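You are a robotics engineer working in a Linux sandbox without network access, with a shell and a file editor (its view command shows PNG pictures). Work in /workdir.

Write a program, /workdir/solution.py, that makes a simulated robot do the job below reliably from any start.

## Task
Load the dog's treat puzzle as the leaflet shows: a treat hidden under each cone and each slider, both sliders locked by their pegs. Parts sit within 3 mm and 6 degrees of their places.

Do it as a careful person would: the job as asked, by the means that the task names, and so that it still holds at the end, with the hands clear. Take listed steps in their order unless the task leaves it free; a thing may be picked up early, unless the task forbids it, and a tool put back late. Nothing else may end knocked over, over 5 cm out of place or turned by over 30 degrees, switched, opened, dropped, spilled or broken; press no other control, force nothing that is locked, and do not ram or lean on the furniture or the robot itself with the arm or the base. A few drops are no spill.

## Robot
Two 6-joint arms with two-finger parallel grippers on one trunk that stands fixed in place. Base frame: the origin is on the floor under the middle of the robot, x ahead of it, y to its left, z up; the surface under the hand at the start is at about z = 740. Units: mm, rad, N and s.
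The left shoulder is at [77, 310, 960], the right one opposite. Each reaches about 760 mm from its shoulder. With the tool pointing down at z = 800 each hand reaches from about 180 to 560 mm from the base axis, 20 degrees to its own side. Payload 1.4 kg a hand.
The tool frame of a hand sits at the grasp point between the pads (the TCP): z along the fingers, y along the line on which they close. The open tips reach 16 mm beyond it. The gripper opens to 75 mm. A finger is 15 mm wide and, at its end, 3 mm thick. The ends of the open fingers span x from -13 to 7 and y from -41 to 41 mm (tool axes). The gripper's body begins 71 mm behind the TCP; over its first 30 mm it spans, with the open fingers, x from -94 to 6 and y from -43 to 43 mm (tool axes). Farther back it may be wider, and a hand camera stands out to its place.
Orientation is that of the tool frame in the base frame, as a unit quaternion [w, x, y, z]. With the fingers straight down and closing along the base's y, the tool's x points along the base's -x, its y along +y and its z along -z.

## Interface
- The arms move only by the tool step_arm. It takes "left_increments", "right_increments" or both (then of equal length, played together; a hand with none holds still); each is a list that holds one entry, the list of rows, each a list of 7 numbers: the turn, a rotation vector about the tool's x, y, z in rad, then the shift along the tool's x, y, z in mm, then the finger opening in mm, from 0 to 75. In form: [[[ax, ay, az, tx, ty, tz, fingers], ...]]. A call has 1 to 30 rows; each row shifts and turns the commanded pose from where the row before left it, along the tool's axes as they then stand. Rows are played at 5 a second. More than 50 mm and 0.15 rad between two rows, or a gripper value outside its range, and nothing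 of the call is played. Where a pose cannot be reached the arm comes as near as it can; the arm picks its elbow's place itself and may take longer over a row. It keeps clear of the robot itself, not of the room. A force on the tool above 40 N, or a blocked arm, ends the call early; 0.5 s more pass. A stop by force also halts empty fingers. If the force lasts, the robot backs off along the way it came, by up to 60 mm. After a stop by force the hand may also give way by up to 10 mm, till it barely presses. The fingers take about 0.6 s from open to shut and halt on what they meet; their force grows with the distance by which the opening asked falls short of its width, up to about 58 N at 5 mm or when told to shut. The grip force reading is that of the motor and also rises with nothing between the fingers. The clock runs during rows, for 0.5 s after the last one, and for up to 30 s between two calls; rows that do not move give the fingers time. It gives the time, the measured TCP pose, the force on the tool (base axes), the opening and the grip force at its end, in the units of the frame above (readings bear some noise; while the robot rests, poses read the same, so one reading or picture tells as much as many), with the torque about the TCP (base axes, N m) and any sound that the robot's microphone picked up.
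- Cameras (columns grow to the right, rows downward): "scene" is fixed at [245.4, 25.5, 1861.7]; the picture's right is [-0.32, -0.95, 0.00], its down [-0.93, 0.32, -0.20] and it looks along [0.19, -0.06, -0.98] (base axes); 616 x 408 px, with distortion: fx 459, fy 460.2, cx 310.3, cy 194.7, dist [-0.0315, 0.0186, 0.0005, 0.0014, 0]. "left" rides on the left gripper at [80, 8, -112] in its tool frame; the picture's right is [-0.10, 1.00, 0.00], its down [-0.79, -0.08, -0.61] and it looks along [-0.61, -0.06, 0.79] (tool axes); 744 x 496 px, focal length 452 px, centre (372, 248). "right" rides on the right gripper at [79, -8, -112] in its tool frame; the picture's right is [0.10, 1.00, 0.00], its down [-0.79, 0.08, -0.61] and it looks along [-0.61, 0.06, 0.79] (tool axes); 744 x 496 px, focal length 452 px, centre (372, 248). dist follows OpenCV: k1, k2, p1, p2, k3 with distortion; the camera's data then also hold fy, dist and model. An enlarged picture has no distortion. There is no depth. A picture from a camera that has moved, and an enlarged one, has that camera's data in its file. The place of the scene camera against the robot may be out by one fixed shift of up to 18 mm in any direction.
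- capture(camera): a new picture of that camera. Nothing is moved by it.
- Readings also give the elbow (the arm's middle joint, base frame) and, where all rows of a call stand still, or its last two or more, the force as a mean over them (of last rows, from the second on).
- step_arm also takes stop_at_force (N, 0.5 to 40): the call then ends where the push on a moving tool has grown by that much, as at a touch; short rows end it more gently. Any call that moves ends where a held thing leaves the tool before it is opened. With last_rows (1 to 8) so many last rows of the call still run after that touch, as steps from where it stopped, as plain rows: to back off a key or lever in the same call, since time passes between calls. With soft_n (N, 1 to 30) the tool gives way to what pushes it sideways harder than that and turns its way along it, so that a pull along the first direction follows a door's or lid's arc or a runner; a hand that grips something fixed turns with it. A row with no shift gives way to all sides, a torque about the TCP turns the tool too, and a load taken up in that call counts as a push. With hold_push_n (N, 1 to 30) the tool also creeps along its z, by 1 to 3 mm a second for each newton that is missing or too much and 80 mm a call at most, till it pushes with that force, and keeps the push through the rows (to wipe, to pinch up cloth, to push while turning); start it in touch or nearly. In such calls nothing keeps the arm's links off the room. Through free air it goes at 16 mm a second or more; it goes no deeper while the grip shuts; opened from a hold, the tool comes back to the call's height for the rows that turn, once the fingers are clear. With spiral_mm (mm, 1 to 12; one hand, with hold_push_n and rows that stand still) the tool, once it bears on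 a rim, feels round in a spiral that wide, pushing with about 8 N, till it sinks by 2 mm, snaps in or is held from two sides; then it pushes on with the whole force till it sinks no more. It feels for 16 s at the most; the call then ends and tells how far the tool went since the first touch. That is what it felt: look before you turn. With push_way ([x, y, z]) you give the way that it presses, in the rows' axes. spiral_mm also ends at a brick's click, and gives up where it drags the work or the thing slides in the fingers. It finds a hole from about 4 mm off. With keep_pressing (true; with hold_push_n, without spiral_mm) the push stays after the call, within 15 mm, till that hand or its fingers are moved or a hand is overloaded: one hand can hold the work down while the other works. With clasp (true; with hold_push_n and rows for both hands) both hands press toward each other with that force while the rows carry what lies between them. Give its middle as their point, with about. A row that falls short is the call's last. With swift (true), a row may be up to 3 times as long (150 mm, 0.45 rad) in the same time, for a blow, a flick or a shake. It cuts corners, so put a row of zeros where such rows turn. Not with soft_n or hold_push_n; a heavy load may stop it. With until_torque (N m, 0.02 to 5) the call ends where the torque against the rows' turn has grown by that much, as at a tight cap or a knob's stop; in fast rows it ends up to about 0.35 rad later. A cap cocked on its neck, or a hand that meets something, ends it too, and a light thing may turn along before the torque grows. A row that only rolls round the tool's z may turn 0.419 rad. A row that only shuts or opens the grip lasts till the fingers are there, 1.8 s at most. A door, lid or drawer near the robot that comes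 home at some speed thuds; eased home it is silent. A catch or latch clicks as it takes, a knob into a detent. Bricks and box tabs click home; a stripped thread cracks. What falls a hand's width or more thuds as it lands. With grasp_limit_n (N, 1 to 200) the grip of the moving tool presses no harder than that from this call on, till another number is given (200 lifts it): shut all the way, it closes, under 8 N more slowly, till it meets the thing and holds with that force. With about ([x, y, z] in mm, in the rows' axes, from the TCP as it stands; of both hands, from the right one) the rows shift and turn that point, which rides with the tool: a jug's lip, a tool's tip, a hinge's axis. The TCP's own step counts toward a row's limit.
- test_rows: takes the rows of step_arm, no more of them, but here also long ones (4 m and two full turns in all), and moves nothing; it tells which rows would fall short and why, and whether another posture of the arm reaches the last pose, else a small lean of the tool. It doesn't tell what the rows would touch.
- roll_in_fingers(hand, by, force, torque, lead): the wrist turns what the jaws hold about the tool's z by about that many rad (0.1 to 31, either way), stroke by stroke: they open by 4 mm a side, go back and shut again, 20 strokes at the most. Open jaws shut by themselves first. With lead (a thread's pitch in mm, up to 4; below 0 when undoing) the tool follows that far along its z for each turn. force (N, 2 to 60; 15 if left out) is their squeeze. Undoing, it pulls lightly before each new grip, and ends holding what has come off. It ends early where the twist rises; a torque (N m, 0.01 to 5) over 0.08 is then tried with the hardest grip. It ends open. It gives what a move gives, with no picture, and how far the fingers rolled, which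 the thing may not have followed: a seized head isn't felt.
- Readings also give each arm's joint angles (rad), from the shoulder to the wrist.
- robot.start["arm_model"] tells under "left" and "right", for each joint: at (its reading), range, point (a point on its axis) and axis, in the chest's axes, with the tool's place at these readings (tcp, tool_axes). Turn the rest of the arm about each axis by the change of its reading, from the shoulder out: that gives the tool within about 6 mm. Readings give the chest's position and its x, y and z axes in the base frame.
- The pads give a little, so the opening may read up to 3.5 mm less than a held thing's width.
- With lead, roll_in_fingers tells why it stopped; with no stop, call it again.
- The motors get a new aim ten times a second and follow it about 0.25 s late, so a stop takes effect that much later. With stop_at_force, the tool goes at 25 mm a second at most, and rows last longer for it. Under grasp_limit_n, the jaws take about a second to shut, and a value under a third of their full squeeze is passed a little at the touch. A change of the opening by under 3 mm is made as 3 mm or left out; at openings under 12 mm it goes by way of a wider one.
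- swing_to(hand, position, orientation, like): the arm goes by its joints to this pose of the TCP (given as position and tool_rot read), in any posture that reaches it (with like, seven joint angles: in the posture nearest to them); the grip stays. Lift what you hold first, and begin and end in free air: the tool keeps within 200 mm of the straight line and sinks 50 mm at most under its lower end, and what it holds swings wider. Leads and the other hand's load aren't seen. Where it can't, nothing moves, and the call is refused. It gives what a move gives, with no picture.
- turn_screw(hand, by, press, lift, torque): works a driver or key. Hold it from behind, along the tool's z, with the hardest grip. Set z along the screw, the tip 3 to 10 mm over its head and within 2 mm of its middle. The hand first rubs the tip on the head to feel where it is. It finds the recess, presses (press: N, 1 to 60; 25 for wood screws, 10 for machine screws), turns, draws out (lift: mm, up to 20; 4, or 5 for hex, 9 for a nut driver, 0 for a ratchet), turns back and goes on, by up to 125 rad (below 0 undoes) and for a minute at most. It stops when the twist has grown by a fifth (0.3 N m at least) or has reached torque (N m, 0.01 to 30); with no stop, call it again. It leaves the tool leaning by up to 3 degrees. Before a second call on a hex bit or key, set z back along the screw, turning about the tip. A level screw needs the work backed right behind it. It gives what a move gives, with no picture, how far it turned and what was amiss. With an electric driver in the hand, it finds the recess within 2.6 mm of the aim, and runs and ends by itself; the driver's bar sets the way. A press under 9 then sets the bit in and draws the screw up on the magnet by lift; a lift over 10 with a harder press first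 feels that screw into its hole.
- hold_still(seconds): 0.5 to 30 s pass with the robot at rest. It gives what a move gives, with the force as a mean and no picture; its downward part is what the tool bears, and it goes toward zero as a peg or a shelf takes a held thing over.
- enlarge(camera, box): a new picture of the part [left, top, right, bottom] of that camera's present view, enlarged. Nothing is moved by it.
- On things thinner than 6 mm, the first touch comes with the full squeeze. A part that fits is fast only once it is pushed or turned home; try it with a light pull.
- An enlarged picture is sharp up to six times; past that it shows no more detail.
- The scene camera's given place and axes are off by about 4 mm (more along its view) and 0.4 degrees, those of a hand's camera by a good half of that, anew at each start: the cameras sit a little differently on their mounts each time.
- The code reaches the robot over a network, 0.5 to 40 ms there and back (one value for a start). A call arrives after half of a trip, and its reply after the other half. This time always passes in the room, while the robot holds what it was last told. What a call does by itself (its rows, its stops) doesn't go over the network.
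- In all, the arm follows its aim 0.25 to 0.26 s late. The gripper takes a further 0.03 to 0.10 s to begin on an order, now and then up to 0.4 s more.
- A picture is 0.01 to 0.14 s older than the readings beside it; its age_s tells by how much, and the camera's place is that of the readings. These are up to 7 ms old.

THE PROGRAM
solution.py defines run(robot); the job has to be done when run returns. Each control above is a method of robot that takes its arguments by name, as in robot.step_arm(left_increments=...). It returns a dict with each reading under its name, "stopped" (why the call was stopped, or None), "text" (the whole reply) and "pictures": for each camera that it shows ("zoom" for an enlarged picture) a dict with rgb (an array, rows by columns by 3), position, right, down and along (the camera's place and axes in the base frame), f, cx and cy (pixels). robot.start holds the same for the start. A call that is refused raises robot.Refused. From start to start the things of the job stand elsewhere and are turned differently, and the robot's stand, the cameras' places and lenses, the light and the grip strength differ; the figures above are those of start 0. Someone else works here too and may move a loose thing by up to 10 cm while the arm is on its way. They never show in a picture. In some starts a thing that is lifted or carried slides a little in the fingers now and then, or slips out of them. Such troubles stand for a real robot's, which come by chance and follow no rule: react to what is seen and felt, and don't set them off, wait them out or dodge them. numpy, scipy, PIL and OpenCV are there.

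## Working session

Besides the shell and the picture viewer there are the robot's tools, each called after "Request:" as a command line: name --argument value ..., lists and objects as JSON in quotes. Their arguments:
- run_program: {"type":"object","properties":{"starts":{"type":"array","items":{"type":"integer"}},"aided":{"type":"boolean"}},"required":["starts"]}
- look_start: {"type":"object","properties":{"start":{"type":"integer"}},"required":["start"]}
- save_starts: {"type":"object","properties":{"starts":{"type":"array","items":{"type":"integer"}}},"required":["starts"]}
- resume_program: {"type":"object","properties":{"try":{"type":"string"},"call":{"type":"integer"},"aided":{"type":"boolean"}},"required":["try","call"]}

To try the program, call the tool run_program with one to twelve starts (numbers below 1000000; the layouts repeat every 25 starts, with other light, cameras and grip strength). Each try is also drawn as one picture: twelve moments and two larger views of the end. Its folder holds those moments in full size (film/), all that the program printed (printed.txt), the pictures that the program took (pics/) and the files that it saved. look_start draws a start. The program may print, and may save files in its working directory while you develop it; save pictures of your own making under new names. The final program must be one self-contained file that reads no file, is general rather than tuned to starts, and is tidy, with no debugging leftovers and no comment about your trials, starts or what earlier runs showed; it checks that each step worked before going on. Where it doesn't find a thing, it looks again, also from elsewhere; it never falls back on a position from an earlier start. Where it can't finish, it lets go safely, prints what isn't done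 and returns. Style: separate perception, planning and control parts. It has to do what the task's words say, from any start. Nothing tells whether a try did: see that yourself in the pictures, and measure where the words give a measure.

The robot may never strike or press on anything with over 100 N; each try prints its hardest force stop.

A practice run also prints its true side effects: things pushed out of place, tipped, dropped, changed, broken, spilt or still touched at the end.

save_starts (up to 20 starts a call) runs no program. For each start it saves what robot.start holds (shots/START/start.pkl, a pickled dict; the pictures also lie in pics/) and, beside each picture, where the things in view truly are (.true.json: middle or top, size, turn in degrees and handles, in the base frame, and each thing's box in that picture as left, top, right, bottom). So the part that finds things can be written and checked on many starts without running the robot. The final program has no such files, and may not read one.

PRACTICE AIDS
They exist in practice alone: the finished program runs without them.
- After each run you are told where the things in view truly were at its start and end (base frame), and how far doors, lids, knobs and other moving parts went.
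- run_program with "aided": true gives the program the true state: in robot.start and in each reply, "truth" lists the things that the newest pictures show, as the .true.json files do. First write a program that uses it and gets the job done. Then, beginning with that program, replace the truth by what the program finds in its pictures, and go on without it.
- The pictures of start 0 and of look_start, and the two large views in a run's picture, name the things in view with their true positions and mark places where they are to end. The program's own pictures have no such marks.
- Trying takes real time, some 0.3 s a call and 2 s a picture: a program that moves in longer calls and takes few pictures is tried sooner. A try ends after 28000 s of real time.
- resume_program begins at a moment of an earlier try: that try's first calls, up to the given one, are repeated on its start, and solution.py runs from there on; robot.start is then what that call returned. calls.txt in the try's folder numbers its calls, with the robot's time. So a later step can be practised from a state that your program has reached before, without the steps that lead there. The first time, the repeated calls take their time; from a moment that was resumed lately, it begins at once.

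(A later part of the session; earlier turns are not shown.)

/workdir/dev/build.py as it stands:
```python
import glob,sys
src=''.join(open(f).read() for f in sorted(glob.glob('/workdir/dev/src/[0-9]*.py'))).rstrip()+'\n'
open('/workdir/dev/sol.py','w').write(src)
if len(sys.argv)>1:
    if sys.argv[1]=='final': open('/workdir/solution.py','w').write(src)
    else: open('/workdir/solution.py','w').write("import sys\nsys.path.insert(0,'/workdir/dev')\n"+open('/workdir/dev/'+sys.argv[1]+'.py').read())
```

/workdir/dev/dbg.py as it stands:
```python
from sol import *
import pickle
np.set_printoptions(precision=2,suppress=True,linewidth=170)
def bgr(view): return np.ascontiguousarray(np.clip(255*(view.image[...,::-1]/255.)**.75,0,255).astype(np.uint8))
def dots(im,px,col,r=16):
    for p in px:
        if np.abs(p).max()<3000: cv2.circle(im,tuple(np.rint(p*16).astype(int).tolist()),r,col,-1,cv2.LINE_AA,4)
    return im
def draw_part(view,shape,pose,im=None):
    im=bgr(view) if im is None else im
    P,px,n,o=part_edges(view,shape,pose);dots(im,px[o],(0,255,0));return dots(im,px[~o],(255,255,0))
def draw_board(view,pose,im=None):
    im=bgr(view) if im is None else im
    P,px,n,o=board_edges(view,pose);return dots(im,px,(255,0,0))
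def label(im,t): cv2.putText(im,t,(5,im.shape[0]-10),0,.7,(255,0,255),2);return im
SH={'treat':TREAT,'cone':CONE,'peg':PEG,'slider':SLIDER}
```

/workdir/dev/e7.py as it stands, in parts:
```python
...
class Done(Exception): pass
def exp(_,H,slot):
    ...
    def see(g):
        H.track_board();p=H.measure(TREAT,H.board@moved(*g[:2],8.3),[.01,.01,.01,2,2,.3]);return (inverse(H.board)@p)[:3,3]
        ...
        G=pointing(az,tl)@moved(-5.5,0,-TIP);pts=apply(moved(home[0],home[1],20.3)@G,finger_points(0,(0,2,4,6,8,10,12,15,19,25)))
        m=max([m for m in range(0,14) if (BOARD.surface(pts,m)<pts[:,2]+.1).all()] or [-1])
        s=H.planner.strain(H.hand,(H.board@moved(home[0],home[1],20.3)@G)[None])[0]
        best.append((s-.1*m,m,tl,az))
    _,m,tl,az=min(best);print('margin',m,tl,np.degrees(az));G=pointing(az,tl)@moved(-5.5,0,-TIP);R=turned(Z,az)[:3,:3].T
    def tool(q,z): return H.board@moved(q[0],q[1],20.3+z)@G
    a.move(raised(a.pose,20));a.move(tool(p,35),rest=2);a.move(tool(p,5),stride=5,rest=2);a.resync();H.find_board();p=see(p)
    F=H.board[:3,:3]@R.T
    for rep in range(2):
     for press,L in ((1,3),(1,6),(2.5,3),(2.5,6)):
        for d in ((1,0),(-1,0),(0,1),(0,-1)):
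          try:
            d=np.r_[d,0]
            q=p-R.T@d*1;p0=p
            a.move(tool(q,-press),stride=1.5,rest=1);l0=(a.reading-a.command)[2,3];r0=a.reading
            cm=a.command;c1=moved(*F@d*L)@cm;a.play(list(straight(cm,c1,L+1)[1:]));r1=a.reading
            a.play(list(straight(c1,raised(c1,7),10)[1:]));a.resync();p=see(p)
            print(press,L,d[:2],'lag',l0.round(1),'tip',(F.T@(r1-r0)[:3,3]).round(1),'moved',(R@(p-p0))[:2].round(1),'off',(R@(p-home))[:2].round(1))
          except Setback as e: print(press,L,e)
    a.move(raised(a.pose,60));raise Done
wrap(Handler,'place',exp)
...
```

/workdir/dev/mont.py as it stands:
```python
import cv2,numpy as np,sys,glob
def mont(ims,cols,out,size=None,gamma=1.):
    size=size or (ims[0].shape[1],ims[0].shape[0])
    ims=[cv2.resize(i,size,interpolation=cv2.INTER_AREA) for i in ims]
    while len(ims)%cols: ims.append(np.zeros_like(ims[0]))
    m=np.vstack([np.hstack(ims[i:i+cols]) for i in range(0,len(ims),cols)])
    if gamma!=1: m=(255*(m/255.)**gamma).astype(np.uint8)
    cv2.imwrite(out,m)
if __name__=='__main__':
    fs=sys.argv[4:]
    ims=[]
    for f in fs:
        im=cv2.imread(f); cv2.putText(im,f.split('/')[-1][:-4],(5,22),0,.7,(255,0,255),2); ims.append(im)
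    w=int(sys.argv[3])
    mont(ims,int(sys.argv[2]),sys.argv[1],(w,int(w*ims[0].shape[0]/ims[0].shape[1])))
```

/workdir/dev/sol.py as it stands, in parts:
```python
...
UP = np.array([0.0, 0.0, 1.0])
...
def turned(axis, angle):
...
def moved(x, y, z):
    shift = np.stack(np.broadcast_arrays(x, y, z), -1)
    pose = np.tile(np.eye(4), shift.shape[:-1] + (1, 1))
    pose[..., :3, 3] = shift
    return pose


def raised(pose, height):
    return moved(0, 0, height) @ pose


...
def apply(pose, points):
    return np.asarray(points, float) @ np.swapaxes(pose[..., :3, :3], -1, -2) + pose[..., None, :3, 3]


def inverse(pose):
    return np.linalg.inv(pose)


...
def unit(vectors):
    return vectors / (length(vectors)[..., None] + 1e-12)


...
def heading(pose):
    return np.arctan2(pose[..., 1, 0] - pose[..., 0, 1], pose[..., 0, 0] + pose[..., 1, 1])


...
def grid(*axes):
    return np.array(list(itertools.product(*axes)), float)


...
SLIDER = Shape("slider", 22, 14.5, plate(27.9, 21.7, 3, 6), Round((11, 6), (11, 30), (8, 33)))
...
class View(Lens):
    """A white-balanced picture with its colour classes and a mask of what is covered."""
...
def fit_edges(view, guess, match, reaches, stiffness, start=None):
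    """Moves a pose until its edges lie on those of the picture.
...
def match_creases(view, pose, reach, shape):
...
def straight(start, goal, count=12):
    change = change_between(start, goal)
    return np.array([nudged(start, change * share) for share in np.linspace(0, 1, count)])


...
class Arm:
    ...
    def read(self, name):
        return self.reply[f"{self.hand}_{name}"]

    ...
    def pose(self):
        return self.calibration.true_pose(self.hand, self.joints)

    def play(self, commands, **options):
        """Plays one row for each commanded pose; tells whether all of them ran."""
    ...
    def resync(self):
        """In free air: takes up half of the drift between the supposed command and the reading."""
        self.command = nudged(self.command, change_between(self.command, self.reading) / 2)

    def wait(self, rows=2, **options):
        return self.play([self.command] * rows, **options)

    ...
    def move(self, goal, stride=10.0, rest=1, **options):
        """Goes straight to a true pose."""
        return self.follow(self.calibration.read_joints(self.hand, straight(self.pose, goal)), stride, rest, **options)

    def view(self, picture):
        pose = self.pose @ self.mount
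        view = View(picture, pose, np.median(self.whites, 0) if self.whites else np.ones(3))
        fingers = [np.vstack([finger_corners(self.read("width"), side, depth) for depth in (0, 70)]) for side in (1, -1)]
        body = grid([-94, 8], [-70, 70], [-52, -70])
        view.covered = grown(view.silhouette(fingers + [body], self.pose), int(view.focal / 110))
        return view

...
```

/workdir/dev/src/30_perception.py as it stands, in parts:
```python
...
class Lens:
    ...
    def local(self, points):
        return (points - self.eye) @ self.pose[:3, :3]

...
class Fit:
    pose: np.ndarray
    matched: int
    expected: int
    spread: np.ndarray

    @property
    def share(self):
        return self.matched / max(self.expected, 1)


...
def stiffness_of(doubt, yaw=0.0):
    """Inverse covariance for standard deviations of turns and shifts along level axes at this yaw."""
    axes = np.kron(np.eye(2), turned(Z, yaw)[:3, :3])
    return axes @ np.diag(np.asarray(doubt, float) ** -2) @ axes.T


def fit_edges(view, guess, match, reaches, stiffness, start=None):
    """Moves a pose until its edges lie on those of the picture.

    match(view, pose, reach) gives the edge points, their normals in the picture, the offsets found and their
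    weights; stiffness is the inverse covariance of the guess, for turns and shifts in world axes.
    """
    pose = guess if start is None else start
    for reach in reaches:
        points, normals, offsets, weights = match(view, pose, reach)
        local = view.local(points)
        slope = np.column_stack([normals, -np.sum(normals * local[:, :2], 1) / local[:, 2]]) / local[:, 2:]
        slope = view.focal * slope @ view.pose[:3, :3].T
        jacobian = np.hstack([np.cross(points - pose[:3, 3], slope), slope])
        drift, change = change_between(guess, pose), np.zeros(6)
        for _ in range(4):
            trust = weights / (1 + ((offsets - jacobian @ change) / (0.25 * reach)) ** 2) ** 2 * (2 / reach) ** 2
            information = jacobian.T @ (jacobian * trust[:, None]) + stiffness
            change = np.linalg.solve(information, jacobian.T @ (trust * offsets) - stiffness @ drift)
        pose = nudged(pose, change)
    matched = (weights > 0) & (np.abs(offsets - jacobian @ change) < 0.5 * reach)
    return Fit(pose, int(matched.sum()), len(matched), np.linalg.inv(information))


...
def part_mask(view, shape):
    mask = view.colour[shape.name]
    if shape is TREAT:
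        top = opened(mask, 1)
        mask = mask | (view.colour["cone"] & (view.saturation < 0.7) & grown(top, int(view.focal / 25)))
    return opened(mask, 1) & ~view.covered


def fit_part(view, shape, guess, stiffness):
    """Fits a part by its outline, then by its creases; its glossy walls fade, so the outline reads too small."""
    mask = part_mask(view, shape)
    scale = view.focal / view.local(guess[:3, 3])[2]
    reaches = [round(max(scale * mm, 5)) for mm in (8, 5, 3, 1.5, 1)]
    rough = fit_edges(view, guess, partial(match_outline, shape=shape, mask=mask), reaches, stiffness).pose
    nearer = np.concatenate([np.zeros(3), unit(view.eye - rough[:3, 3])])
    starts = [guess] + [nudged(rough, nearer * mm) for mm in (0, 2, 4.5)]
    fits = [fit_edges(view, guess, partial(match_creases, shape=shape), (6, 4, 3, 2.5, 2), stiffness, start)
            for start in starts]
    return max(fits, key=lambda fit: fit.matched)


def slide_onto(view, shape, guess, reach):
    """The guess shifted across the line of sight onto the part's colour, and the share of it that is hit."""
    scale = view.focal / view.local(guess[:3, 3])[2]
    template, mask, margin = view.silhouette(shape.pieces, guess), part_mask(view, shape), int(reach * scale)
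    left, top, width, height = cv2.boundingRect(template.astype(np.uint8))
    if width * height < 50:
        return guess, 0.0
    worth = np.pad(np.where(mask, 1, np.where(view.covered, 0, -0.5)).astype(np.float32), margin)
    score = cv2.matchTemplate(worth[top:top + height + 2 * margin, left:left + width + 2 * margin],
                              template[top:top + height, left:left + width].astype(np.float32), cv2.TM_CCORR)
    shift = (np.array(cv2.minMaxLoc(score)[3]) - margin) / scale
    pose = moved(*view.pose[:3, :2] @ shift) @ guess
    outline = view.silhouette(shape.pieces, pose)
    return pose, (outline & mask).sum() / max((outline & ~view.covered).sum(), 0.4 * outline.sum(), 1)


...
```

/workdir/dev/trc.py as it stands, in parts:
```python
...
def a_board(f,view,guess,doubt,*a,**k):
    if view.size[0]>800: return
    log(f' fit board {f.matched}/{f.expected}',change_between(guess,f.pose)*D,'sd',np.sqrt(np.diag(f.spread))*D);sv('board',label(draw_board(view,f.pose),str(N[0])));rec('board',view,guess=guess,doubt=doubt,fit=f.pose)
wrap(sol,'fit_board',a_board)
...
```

Request:
run_program --starts '[0]' --aided true

```text
start 0: the program ran to its end; ended at 1118 s after 889 calls; force stops 0; side effects: none; picture: runs/024_start0/film.png
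truly, at the start (base frame, mm): puzzle board middle [509.0, -101.0, 756.0], turned -173.0 degrees; round dog treat middle [400.0, 80.0, 746.0], turned 7.0 degrees; round dog treat middle [316.0, 102.0, 746.0], turned 156.0 degrees; round dog treat middle [504.0, 226.0, 746.0], turned 102.0 degrees; round dog treat middle [436.0, -370.0, 746.0], turned 73.0 degrees; round dog treat middle [370.0, -400.0, 746.0], turned 121.0 degrees; puzzle cone middle [495.0, 86.0, 764.0], turned 66.0 degrees; puzzle cone middle [522.0, 163.0, 764.0], turned -75.0 degrees; puzzle cone middle [530.0, -473.0, 764.0], turned 51.0 degrees; puzzle slider middle [630.0, 67.0, 756.0], turned -99.0 degrees; locking peg middle [594.0, 189.0, 765.0], turned -15.0 degrees; puzzle slider middle [694.0, -287.0, 756.0], turned -8.0 degrees; locking peg middle [569.0, -272.0, 765.0], turned -97.0 degrees
truly, at the end (base frame, mm): puzzle board middle [509.0, -101.0, 756.0], turned -173.0 degrees; round dog treat middle [400.0, 80.0, 746.0], turned 7.0 degrees; round dog treat middle [316.0, 102.0, 746.0], turned 156.0 degrees; round dog treat middle [504.0, 226.0, 746.0], turned 102.0 degrees; round dog treat middle [426.0, -290.0, 746.0], turned 67.0 degrees; puzzle cone middle [495.0, 86.0, 764.0], turned 66.0 degrees; puzzle cone middle [522.0, 163.0, 764.0], turned -75.0 degrees; puzzle cone middle [530.0, -473.0, 764.0], turned 51.0 degrees; puzzle slider middle [630.0, 67.0, 756.0], turned -99.0 degrees; locking peg middle [594.0, 189.0, 765.0], turned -15.0 degrees; puzzle slider middle [694.0, -287.0, 756.0], turned -8.0 degrees; locking peg middle [569.0, -272.0, 765.0], turned -97.0 degrees
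yaw-60 -0.3,-0.4(9) 0.2,0.4(7) -0.5,-0.2(10) -0.1,1.2(9) -0.1,-0.3(9) -0.0,-0.6(8) -0.4,-1.5(9) -2.6,-1.2(9) -0.5,-2.3(7) -0.4,0.3(8) -0.8,0.0(9) -0.2,-1.1(9) 0.2,0.2(9) -0.7,0.4(10)
yaw+50 -0.1,-0.4(8) -2.1,-2.2(8) 1.3,-4.0(9) -0.8,-0.9(9) -3.2,1.2(9) -2.4,2.9(9) -0.8,0.0(9) 0.3,0.1(11) -0.6,0.4(9) 0.1,0.3(9) -0.1,-0.3(8) -0.2,0.2(9) -0.2,-4.2(10) -0.5,0.8(9)
drop0 1.9,0.8(2) 0.1,-0.1(-0) -0.5,-0.2(1) 1.1,-0.0(1) 1.0,-0.2(2) 0.1,-0.0(1) 0.1,0.0(1) -0.2,0.2(1) 1.0,0.0(1) 2.6,-0.2(3) -1.0,-0.2(1) 0.2,0.2(1) 0.0,0.2(0) 1.3,-0.6(1)
drop3 0.1,0.3(2) -0.7,1.0(1) -0.2,-0.6(2) 0.6,-0.0(3) 0.7,0.2(2) 0.5,-0.3(2) -0.9,0.4(3) 1.0,0.9(2) -1.4,-0.8(2) -1.5,-0.1(4) -0.3,0.2(3) -1.7,1.3(2) -2.8,-0.5(4) 0.1,-0.0(3)
p+30 3.6,0.8(1) 3.1,-0.1(0) 0.8,-1.9(-1) 5.5,-1.1(-0) 0.5,0.5(-0) 5.9,-1.0(-1) 5.5,0.8(-0) 3.7,-0.7(0) 0.5,0.8(1) 5.1,-0.9(0) 2.7,0.7(0) 4.4,-0.5(1) 3.7,-0.2(0) 3.6,0.5(2)
p-30 -6.3,1.0(0) -6.0,2.3(2) -4.1,1.1(2) -4.3,0.5(2) -4.3,2.1(1) -3.7,0.6(0) -5.6,1.4(2) lost lost -6.0,2.1(2) -6.1,1.0(1) -4.4,1.5(1) -0.2,0.6(1) -5.3,0.1(2)
p+12 2.1,-0.2(4) 0.9,0.3(4) -0.1,-0.4(3) 2.7,1.6(4) 1.2,-0.2(5) 1.7,-0.5(3) -1.1,0.8(4) 3.0,-0.6(4) 1.9,-0.4(5) 0.1,0.1(3) 1.2,0.3(4) -0.0,-0.5(5) 3.8,-0.3(5) 1.1,-0.2(3)
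```

```bash
cd /workdir/dev; python3 - <<'E'
s=open('e7.py').read()
i=s.index("    for rep in range(2):");j=s.index("    a.move(raised(a.pose,60))")
s=s[:i]+'''    for press,L,n,hold in ((.7,16,10,0),(.7,16,28,0),(2.5,18,10,0),(2.5,18,28,0),(1.5,8,6,5),(5,22,20,0)):
        for d in ((1,0),(-1,0),(0,1),(0,-1)):
          try:
            d=np.r_[d,0]
            q=p-R.T@d*7;p0=p
            a.move(tool(q,4),stride=4,rest=1);a.resync()
            a.move(tool(q,-press),stride=1.5,rest=1);l0=(a.reading-a.command)[2,3];r0=a.reading
            cm=a.command;c1=moved(*F@d*L)@cm;a.play(list(straight(cm,c1,n+1)[1:]));r1=a.reading;f=a.read('contact_force')
            if hold: a.wait(5*hold)
            a.play(list(straight(c1,raised(a.reading,7),6)[1:]));a.resync();p=see(p)
            print(press,L,n,d[:2],'lag',l0.round(1),'tip',(F.T@(r1-r0)[:3,3]).round(1),'F',(F.T@f).round(1),'moved',(R@(p-p0))[:2].round(1),'off',(R@(p-home))[:2].round(1))
          except Setback as e: print(press,L,e)
'''+s[j:]
open('e7.py','w').write(s)
E
python3 build.py e7
```

```text
(no output)
```

Request:
run_program --starts '[0]' --aided true

```text
start 0: the program ran to its end; ended at 352 s after 225 calls; force stops 0; side effects: none; picture: runs/025_start0/film.png
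truly, at the start (base frame, mm): puzzle board middle [509.0, -101.0, 756.0], turned -173.0 degrees; round dog treat middle [400.0, 80.0, 746.0], turned 7.0 degrees; round dog treat middle [316.0, 102.0, 746.0], turned 156.0 degrees; round dog treat middle [504.0, 226.0, 746.0], turned 102.0 degrees; round dog treat middle [436.0, -370.0, 746.0], turned 73.0 degrees; round dog treat middle [370.0, -400.0, 746.0], turned 121.0 degrees; puzzle cone middle [495.0, 86.0, 764.0], turned 66.0 degrees; puzzle cone middle [522.0, 163.0, 764.0], turned -75.0 degrees; puzzle cone middle [530.0, -473.0, 764.0], turned 51.0 degrees; puzzle slider middle [630.0, 67.0, 756.0], turned -99.0 degrees; locking peg middle [594.0, 189.0, 765.0], turned -15.0 degrees; puzzle slider middle [694.0, -287.0, 756.0], turned -8.0 degrees; locking peg middle [569.0, -272.0, 765.0], turned -97.0 degrees
truly, at the end (base frame, mm): puzzle board middle [509.0, -101.0, 756.0], turned -173.0 degrees; round dog treat middle [400.0, 80.0, 746.0], turned 7.0 degrees; round dog treat middle [466.0, -160.0, 754.0], turned -128.0 degrees; round dog treat middle [504.0, 226.0, 746.0], turned 102.0 degrees; round dog treat middle [436.0, -370.0, 746.0], turned 73.0 degrees; puzzle cone middle [495.0, 86.0, 764.0], turned 66.0 degrees; puzzle cone middle [522.0, 163.0, 764.0], turned -75.0 degrees; puzzle cone middle [530.0, -473.0, 764.0], turned 51.0 degrees; puzzle slider middle [630.0, 67.0, 756.0], turned -99.0 degrees; locking peg middle [594.0, 189.0, 765.0], turned -15.0 degrees; puzzle slider middle [694.0, -287.0, 756.0], turned -8.0 degrees; locking peg middle [569.0, -272.0, 765.0], turned -97.0 degrees; puzzle leaflet middle [824.0, -30.0, 873.0], turned -86.0 degrees
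bearing on board -100.07543077548398
margin 13 0.3 180.0
0.7 16 10 [1 0] lag 2.0 tip [ 4.4 -0.5 -0.7] F [-4.5 -1.   4.8] moved [0.1 0.1] off [-2.1 -3. ]
0.7 16 10 [-1  0] lag 1.4 tip [-6.7  0.6  0.4] F [3.7 1.6 2. ] moved [-0.4  0.3] off [-2.5 -2.7]
0.7 16 10 [0 1] lag 1.8 tip [ 0.8 12.1 -0.4] F [-2.2 -2.   3. ] moved [0.  0.7] off [-2.5 -2. ]
0.7 16 10 [ 0 -1] lag 1.7 tip [ 1.7 -9.3  0.5] F [1.3 1.6 1.6] moved [ 0.1 -0.6] off [-2.4 -2.6]
0.7 16 28 [1 0] lag 1.9 tip [12.5  0.7 -0.7] F [-3.3 -0.5  1.3] moved [0.6 0.2] off [-1.8 -2.4]
0.7 16 28 [-1  0] lag 1.4 tip [-10.4  -0.    0.5] F [ 1.3 -0.5  1. ] moved [-1.1 -0.1] off [-2.8 -2.5]
0.7 16 28 [0 1] lag 1.9 tip [ 0.8 16.2  0.3] F [-0.8  0.8  0.7] moved [0.1 0.1] off [-2.7 -2.4]
0.7 16 28 [ 0 -1] lag 1.8 tip [  1.9 -14.3   0.2] F [0.7 0.7 0.3] moved [ 0.6 -0.9] off [-2.1 -3.3]
2.5 18 10 [1 0] lag 2.8 tip [ 6.8 -0.5 -0.3] F [-4.4  0.3  4.7] moved [0.8 0.2] off [-1.4 -3. ]
2.5 18 10 [-1  0] lag 3.1 tip [-6.9 -0.1  0.3] F [2.3 0.6 2.4] moved [-1.   0.1] off [-2.3 -3. ]
2.5 18 10 [0 1] lag 2.7 tip [ 0.8 12.2  0.2] F [ 1.4 -1.3  4. ] moved [0.2 0.8] off [-2.1 -2.2]
2.5 18 10 [ 0 -1] lag 2.5 tip [ 2.1 -8.9  0.1] F [0.1 2.  3.1] moved [ 0.2 -0.4] off [-1.9 -2.6]
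2.5 18 28 [1 0] lag 2.7 tip [ 9.2 -0.4 -0.4] F [-3.8  0.7  4.5] moved [0.8 0.2] off [-1.1 -2.4]
2.5 18 28 [-1  0] lag 2.6 tip [-9.1  0.5  0.1] F [1.9 0.1 2.8] moved [-1.5 -0.2] off [-2.6 -2.6]
2.5 18 28 [0 1] lag 3.0 tip [ 0.2  6.9 -0.3] F [ 0.5 -2.5  6.9] moved [0.3 0.3] off [-2.3 -2.3]
2.5 18 28 [ 0 -1] lag 2.5 tip [ 1.4 -7.   0.3] F [1.1 2.3 3.4] moved [ 0.  -0.3] off [-2.3 -2.7]
1.5 8 6 [1 0] lag 2.2 tip [ 1.7 -0.9 -0.6] F [-3.6 -0.7  5.5] moved [0.3 0.1] off [-2.  -2.6]
1.5 8 6 [-1  0] lag 2.4 tip [-1.2  0.3 -0.2] F [2.6 1.1 2.9] moved [-0.2  0. ] off [-2.3 -2.6]
1.5 8 6 [0 1] lag 1.8 tip [-0.4  4.1  0.1] F [-0.1 -1.5  3.3] moved [0.1 0.1] off [-2.2 -2.5]
1.5 8 6 [ 0 -1] lag 2.0 tip [ 0.8 -2.7 -0.2] F [0.4 1.4 5.6] moved [ 0.1 -0.1] off [-2.1 -2.6]
5 22 20 [1 0] lag 4.4 tip [ 3.7 -1.4 -0.3] F [-5.6 -0.6 11.1] moved [0.4 0. ] off [-1.7 -2.5]
5 22 20 [-1  0] lag 4.4 tip [-4.3  1.   0.8] F [4.3 0.5 4.8] moved [-0.5 -0.1] off [-2.1 -2.7]
5 22 20 [0 1] lag 4.5 tip [ 0.6 10.   0.3] F [-1.7 -3.   7.7] moved [0.2 0.6] off [-1.9 -2.1]
5 22 20 [ 0 -1] lag 4.5 tip [ 2.3 -8.5  0.5] F [-1.6  2.3  6.3] moved [ 0.3 -0.4] off [-1.7 -2.5]
```

```bash
cd /workdir/dev; cat > off.py <<'E'
from dbg import *
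import glob,os,time,sol
def load(path):
    r=pickle.load(open(path,'rb'));pic=dict(r['pic']);pic['rgb']=cv2.imdecode(pic['png'],1)
    v=View(pic,r['pose'],r['white']);v.covered=np.unpackbits(r['covered'])[:v.covered.size].reshape(v.covered.shape)>0;v.board=r['board'];return v,r
def recs(run,kind): return sorted(glob.glob(f'/workdir/runs/{run}*/d/*_{kind}.pkl'))
E
cat > t5.py <<'E'
from off import *
F={int(os.path.basename(f)[:4]):f for f in recs('021','part')}
v0,r0=load(F[49]);h0=inverse(v0.pose)@r0['fit']
for n in (49,52,55,58,61,65,68,71,74,77,80,84):
    v,r=load(F[n]);g=v.pose@h0;ray=unit(g[:3,3]+(0,0,15)-v.eye);o=[];t=time.time()
    for mm in (-4,-3,-2,-1,0,1,2,3):
        st=moved(*ray*mm)@g
        f=fit_edges(v,g,partial(match_creases,shape=SLIDER),(6,4,3,2.5,2),r['doubt'],st)
        P,N,O,W=match_creases(v,f.pose,4,SLIDER)
        o.append(f"{(f.pose-g)[:3,3]@ray:5.1f}:{f.matched}/{(W*np.exp(-.5*(O/1.)**2)).sum():.0f}")
    print(n,*o,round(time.time()-t,2),v.focal)
E
python3 t5.py
```

```text
49  -2.0:123/109  -0.9:135/133  -0.2:149/141  -0.3:148/143   0.0:158/146   0.0:158/145   0.1:157/146   0.0:148/142 0.08 1205.9
52  -1.8:120/112  -1.5:117/114  -0.4:143/131  -0.2:132/141  -0.0:144/141   0.0:145/140   0.0:145/140   0.0:145/140 0.09 1193.1
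55  -1.8:131/121  -1.8:133/121  -0.4:141/133  -0.2:146/141  -0.2:146/141  -0.2:147/141  -0.1:147/139   0.2:138/132 0.09 1197.3
58  -2.3:140/127  -1.6:130/119  -0.4:146/128  -0.3:130/131  -0.1:131/133  -0.1:128/133  -0.1:130/134   0.0:127/130 0.09 1193.1
61  -2.4:136/131  -1.8:131/124  -0.5:156/142  -0.4:142/135  -0.3:137/137  -0.1:146/145  -0.1:139/139   0.2:137/131 0.09 1186.8
65  -2.9:143/127  -2.1:152/135  -1.4:130/125  -0.6:123/126  -0.3:143/137   0.1:123/127  -0.5:141/139   1.5:127/119 0.09 1186.8
68  -2.9:140/127  -2.1:146/132  -1.1:130/125  -0.6:133/131  -0.5:160/144  -0.3:155/142  -0.5:142/140  -0.2:133/131 0.09 1180.5
71  -2.9:137/125  -2.0:142/121  -0.7:141/135  -0.6:135/133  -0.6:133/133  -0.2:131/130  -0.5:142/142  -0.5:143/141 0.09 1176.4
74  -3.0:139/123  -2.0:140/122  -0.7:144/141  -0.6:132/133  -0.6:129/132  -0.5:129/140  -0.5:131/142   1.7:138/123 0.09 1176.4
77  -3.0:135/123  -2.2:139/119  -0.7:136/130  -0.6:132/129  -0.6:147/135  -0.4:139/133  -0.3:135/133   0.8:123/110 0.09 1162.2
80  -2.9:142/127  -2.0:153/130  -0.7:140/132  -0.6:126/127  -0.2:141/133  -0.1:137/131  -0.5:136/136   1.5:135/124 0.09 1162.2
84  -1.2:114/117  -1.2:114/117  -1.2:116/117  -0.5:120/120  -0.5:121/120  -0.5:121/119  -0.5:119/119  -0.5:120/119 0.08 1160.2
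```

```bash
cd /workdir/dev; python3 - <<'E'
p='src/30_perception.py';s=open(p).read()
s=s.replace('''    expected: int
    spread: np.ndarray
''','''    expected: int
    score: float
''')
s=s.replace('''    matched = (weights > 0) & (np.abs(offsets - jacobian @ change) < 0.5 * reach)
    return Fit(pose, int(matched.sum()), len(matched), np.linalg.inv(information))
''','''    misses = np.abs(offsets - jacobian @ change) / (0.5 * reach)
    return Fit(pose, int(np.sum((weights > 0) & (misses < 1))), len(misses), weights @ np.exp(-0.5 * misses ** 2))


def best_of(fits):
    return max(fits, key=lambda fit: fit.score)
''')
i=s.index('def fit_part');j=s.index('def slide_onto')
s=s[:i]+'''def fit_creases(view, shape, guess, stiffness, start):
    return fit_edges(view, guess, partial(match_creases, shape=shape), (6, 4, 3, 3, 3), stiffness, start)


def fit_part(view, shape, guess, stiffness, loyalty=1.0):
    """Fits a part by its outline, then by its creases at several distances; loyalty favours the guess."""
    scale = view.focal / view.local(guess[:3, 3])[2]
    reaches = [round(max(scale * mm, 5)) for mm in (8, 5, 3, 1.5, 1)]
    rough = fit_edges(view, guess, partial(match_outline, shape=shape, mask=part_mask(view, shape)), reaches, stiffness)
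    refine = partial(fit_creases, view, shape, guess, stiffness)
    nearer = unit(view.eye - apply(guess, [shape.height / 2 * UP])[0])
    kept = refine(guess)
    best = best_of([kept] + [refine(moved(*nearer * mm) @ rough.pose) for mm in (0, 1.5, 3, 4.5)])
    best = best_of([best] + [refine(moved(*nearer * mm) @ best.pose) for mm in (-2, -1, 1, 2)])
    return best if best.score > loyalty * kept.score else kept


def fit_seated(view, shape, place, shifts):
    """Fits a part that sits level on the board, starting from each of these level shifts from a place on it."""
    guess = view.board @ place
    stiffness = stiffness_of([0.003, 0.003, 0.03, *(np.abs(shifts).max(0) + 0.6), 0.15], heading(view.board))
    return best_of(fit_creases(view, shape, guess, stiffness, view.board @ moved(*shift, 0) @ place) for shift in shifts)


'''+s[j:]
open(p,'w').write(s)
p='trc.py';s=open(p).read()
s=s.replace(""",'sd',np.sqrt(np.diag(f.spread))*D)""",")")
open(p,'w').write(s)
E
python3 build.py; cat > t5.py <<'E'
from off import *
F={int(os.path.basename(f)[:4]):f for f in recs('021','part')}
B={int(os.path.basename(f)[:4]):f for f in recs('021','board')}
for seq in ((46,49,52,55,58,61,65,68,71,74,77,80,84),(122,125,128,131,134,138)):
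  h=None
  for n in seq:
    v,r=load(F[n]);g=r['guess'] if h is None else v.pose@h;t=time.time()
    f=fit_part(v,SLIDER,g,r['doubt'],1.0 if n in(46,49,122,125) else 1.05);h=inverse(v.pose)@f.pose
    print(n,h[:3,3],f.matched,f.expected,round(f.score),round(time.time()-t,2))
ims=[]
for n in (87,90,93,96,99,102,105,109,141,144,147,150,153,157):
    v,r=load(F[n]);b=inverse(v.board)@r['fit'];place=moved(b[0,3],50,22)@turned(Z,np.pi*(n>120));t=time.time()
    f=fit_seated(v,SLIDER,place,grid(np.arange(-7.5,8,1.5),[0]));c=inverse(v.board)@f.pose
    print(n,b[:3,3],c[:3,3],np.degrees(heading(c)).round(1),f.matched,f.expected,round(f.score),round(time.time()-t,2));cv2.imwrite(f'/tmp/s{n:04d}.jpg',draw_part(v,SLIDER,f.pose))
E
python3 t5.py; python3 mont.py /tmp/m.png 3 560 /tmp/s0{090,099,105,109,153,157}.jpg
```

```text
46 [  0.7  -33.47 147.06] 225 251 201 0.11
49 [  0.46 -31.85 146.95] 171 214 165 0.11
52 [  0.4  -31.88 146.93] 170 214 163 0.12
55 [  0.41 -31.91 146.76] 179 212 163 0.12
58 [  0.38 -31.92 146.84] 155 215 157 0.12
61 [  0.3  -31.83 146.74] 179 213 169 0.13
65 [  0.24 -31.82 146.45] 165 214 160 0.12
68 [  0.24 -31.8  146.33] 166 214 161 0.12
71 [  0.27 -31.83 146.6 ] 168 212 164 0.12
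74 [  0.3  -31.82 146.5 ] 178 212 167 0.12
77 [  0.26 -31.81 146.68] 172 212 163 0.12
80 [  0.24 -31.82 146.63] 163 212 161 0.13
84 [  0.27 -31.8  146.46] 124 150 126 0.12
122 [  1.02 -35.44 140.15] 210 252 202 0.13
125 [  0.43 -33.72 140.26] 172 216 163 0.11
128 [  0.47 -33.67 140.12] 165 216 153 0.12
131 [  0.5  -33.66 139.88] 162 216 153 0.13
134 [  0.5  -33.65 139.89] 165 216 156 0.13
138 [  0.48 -33.7  139.72] 136 158 131 0.12
87 [-133.63   51.     22.75] [-137.05   49.85   22.28] -0.1 125 148 118 0.13
90 [-112.95   52.42   22.34] [-118.2    50.4    21.94] 0.5 113 135 114 0.12
93 [-95.44  51.73  22.68] [-100.38   49.74   22.2 ] -0.3 107 125 103 0.12
96 [-77.5   51.87  22.84] [-83.49  49.63  22.2 ] -0.7 111 122 102 0.12
99 [-61.52  51.85  22.8 ] [-67.1   49.68  22.14] -0.1 97 107 96 0.11
102 [-50.51  52.    22.77] [-56.34  49.73  22.04] -0.1 85 90 85 0.11
105 [-48.23  51.95  23.04] [-54.26  49.55  22.13] -0.2 86 89 82 0.11
109 [-50.12  50.49  23.5 ] [-54.16  49.61  21.87] -0.9 127 147 126 0.12
141 [133.72  50.82  21.95] [133.73  50.66  22.09] 179.6 118 161 120 0.12
144 [111.59  50.08  22.51] [111.59  50.28  22.14] -179.0 80 137 70 0.12
147 [91.05 49.7  22.16] [91.   49.94 22.12] 179.5 99 119 97 0.11
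150 [68.94 49.79 22.07] [68.61 50.24 22.09] 179.2 88 101 86 0.11
153 [47.84 50.91 20.04] [47.88 50.32 22.1 ] 179.4 74 97 77 0.11
157 [47.88 51.07 21.85] [47.74 50.87 21.95] -179.8 130 161 135 0.12
```

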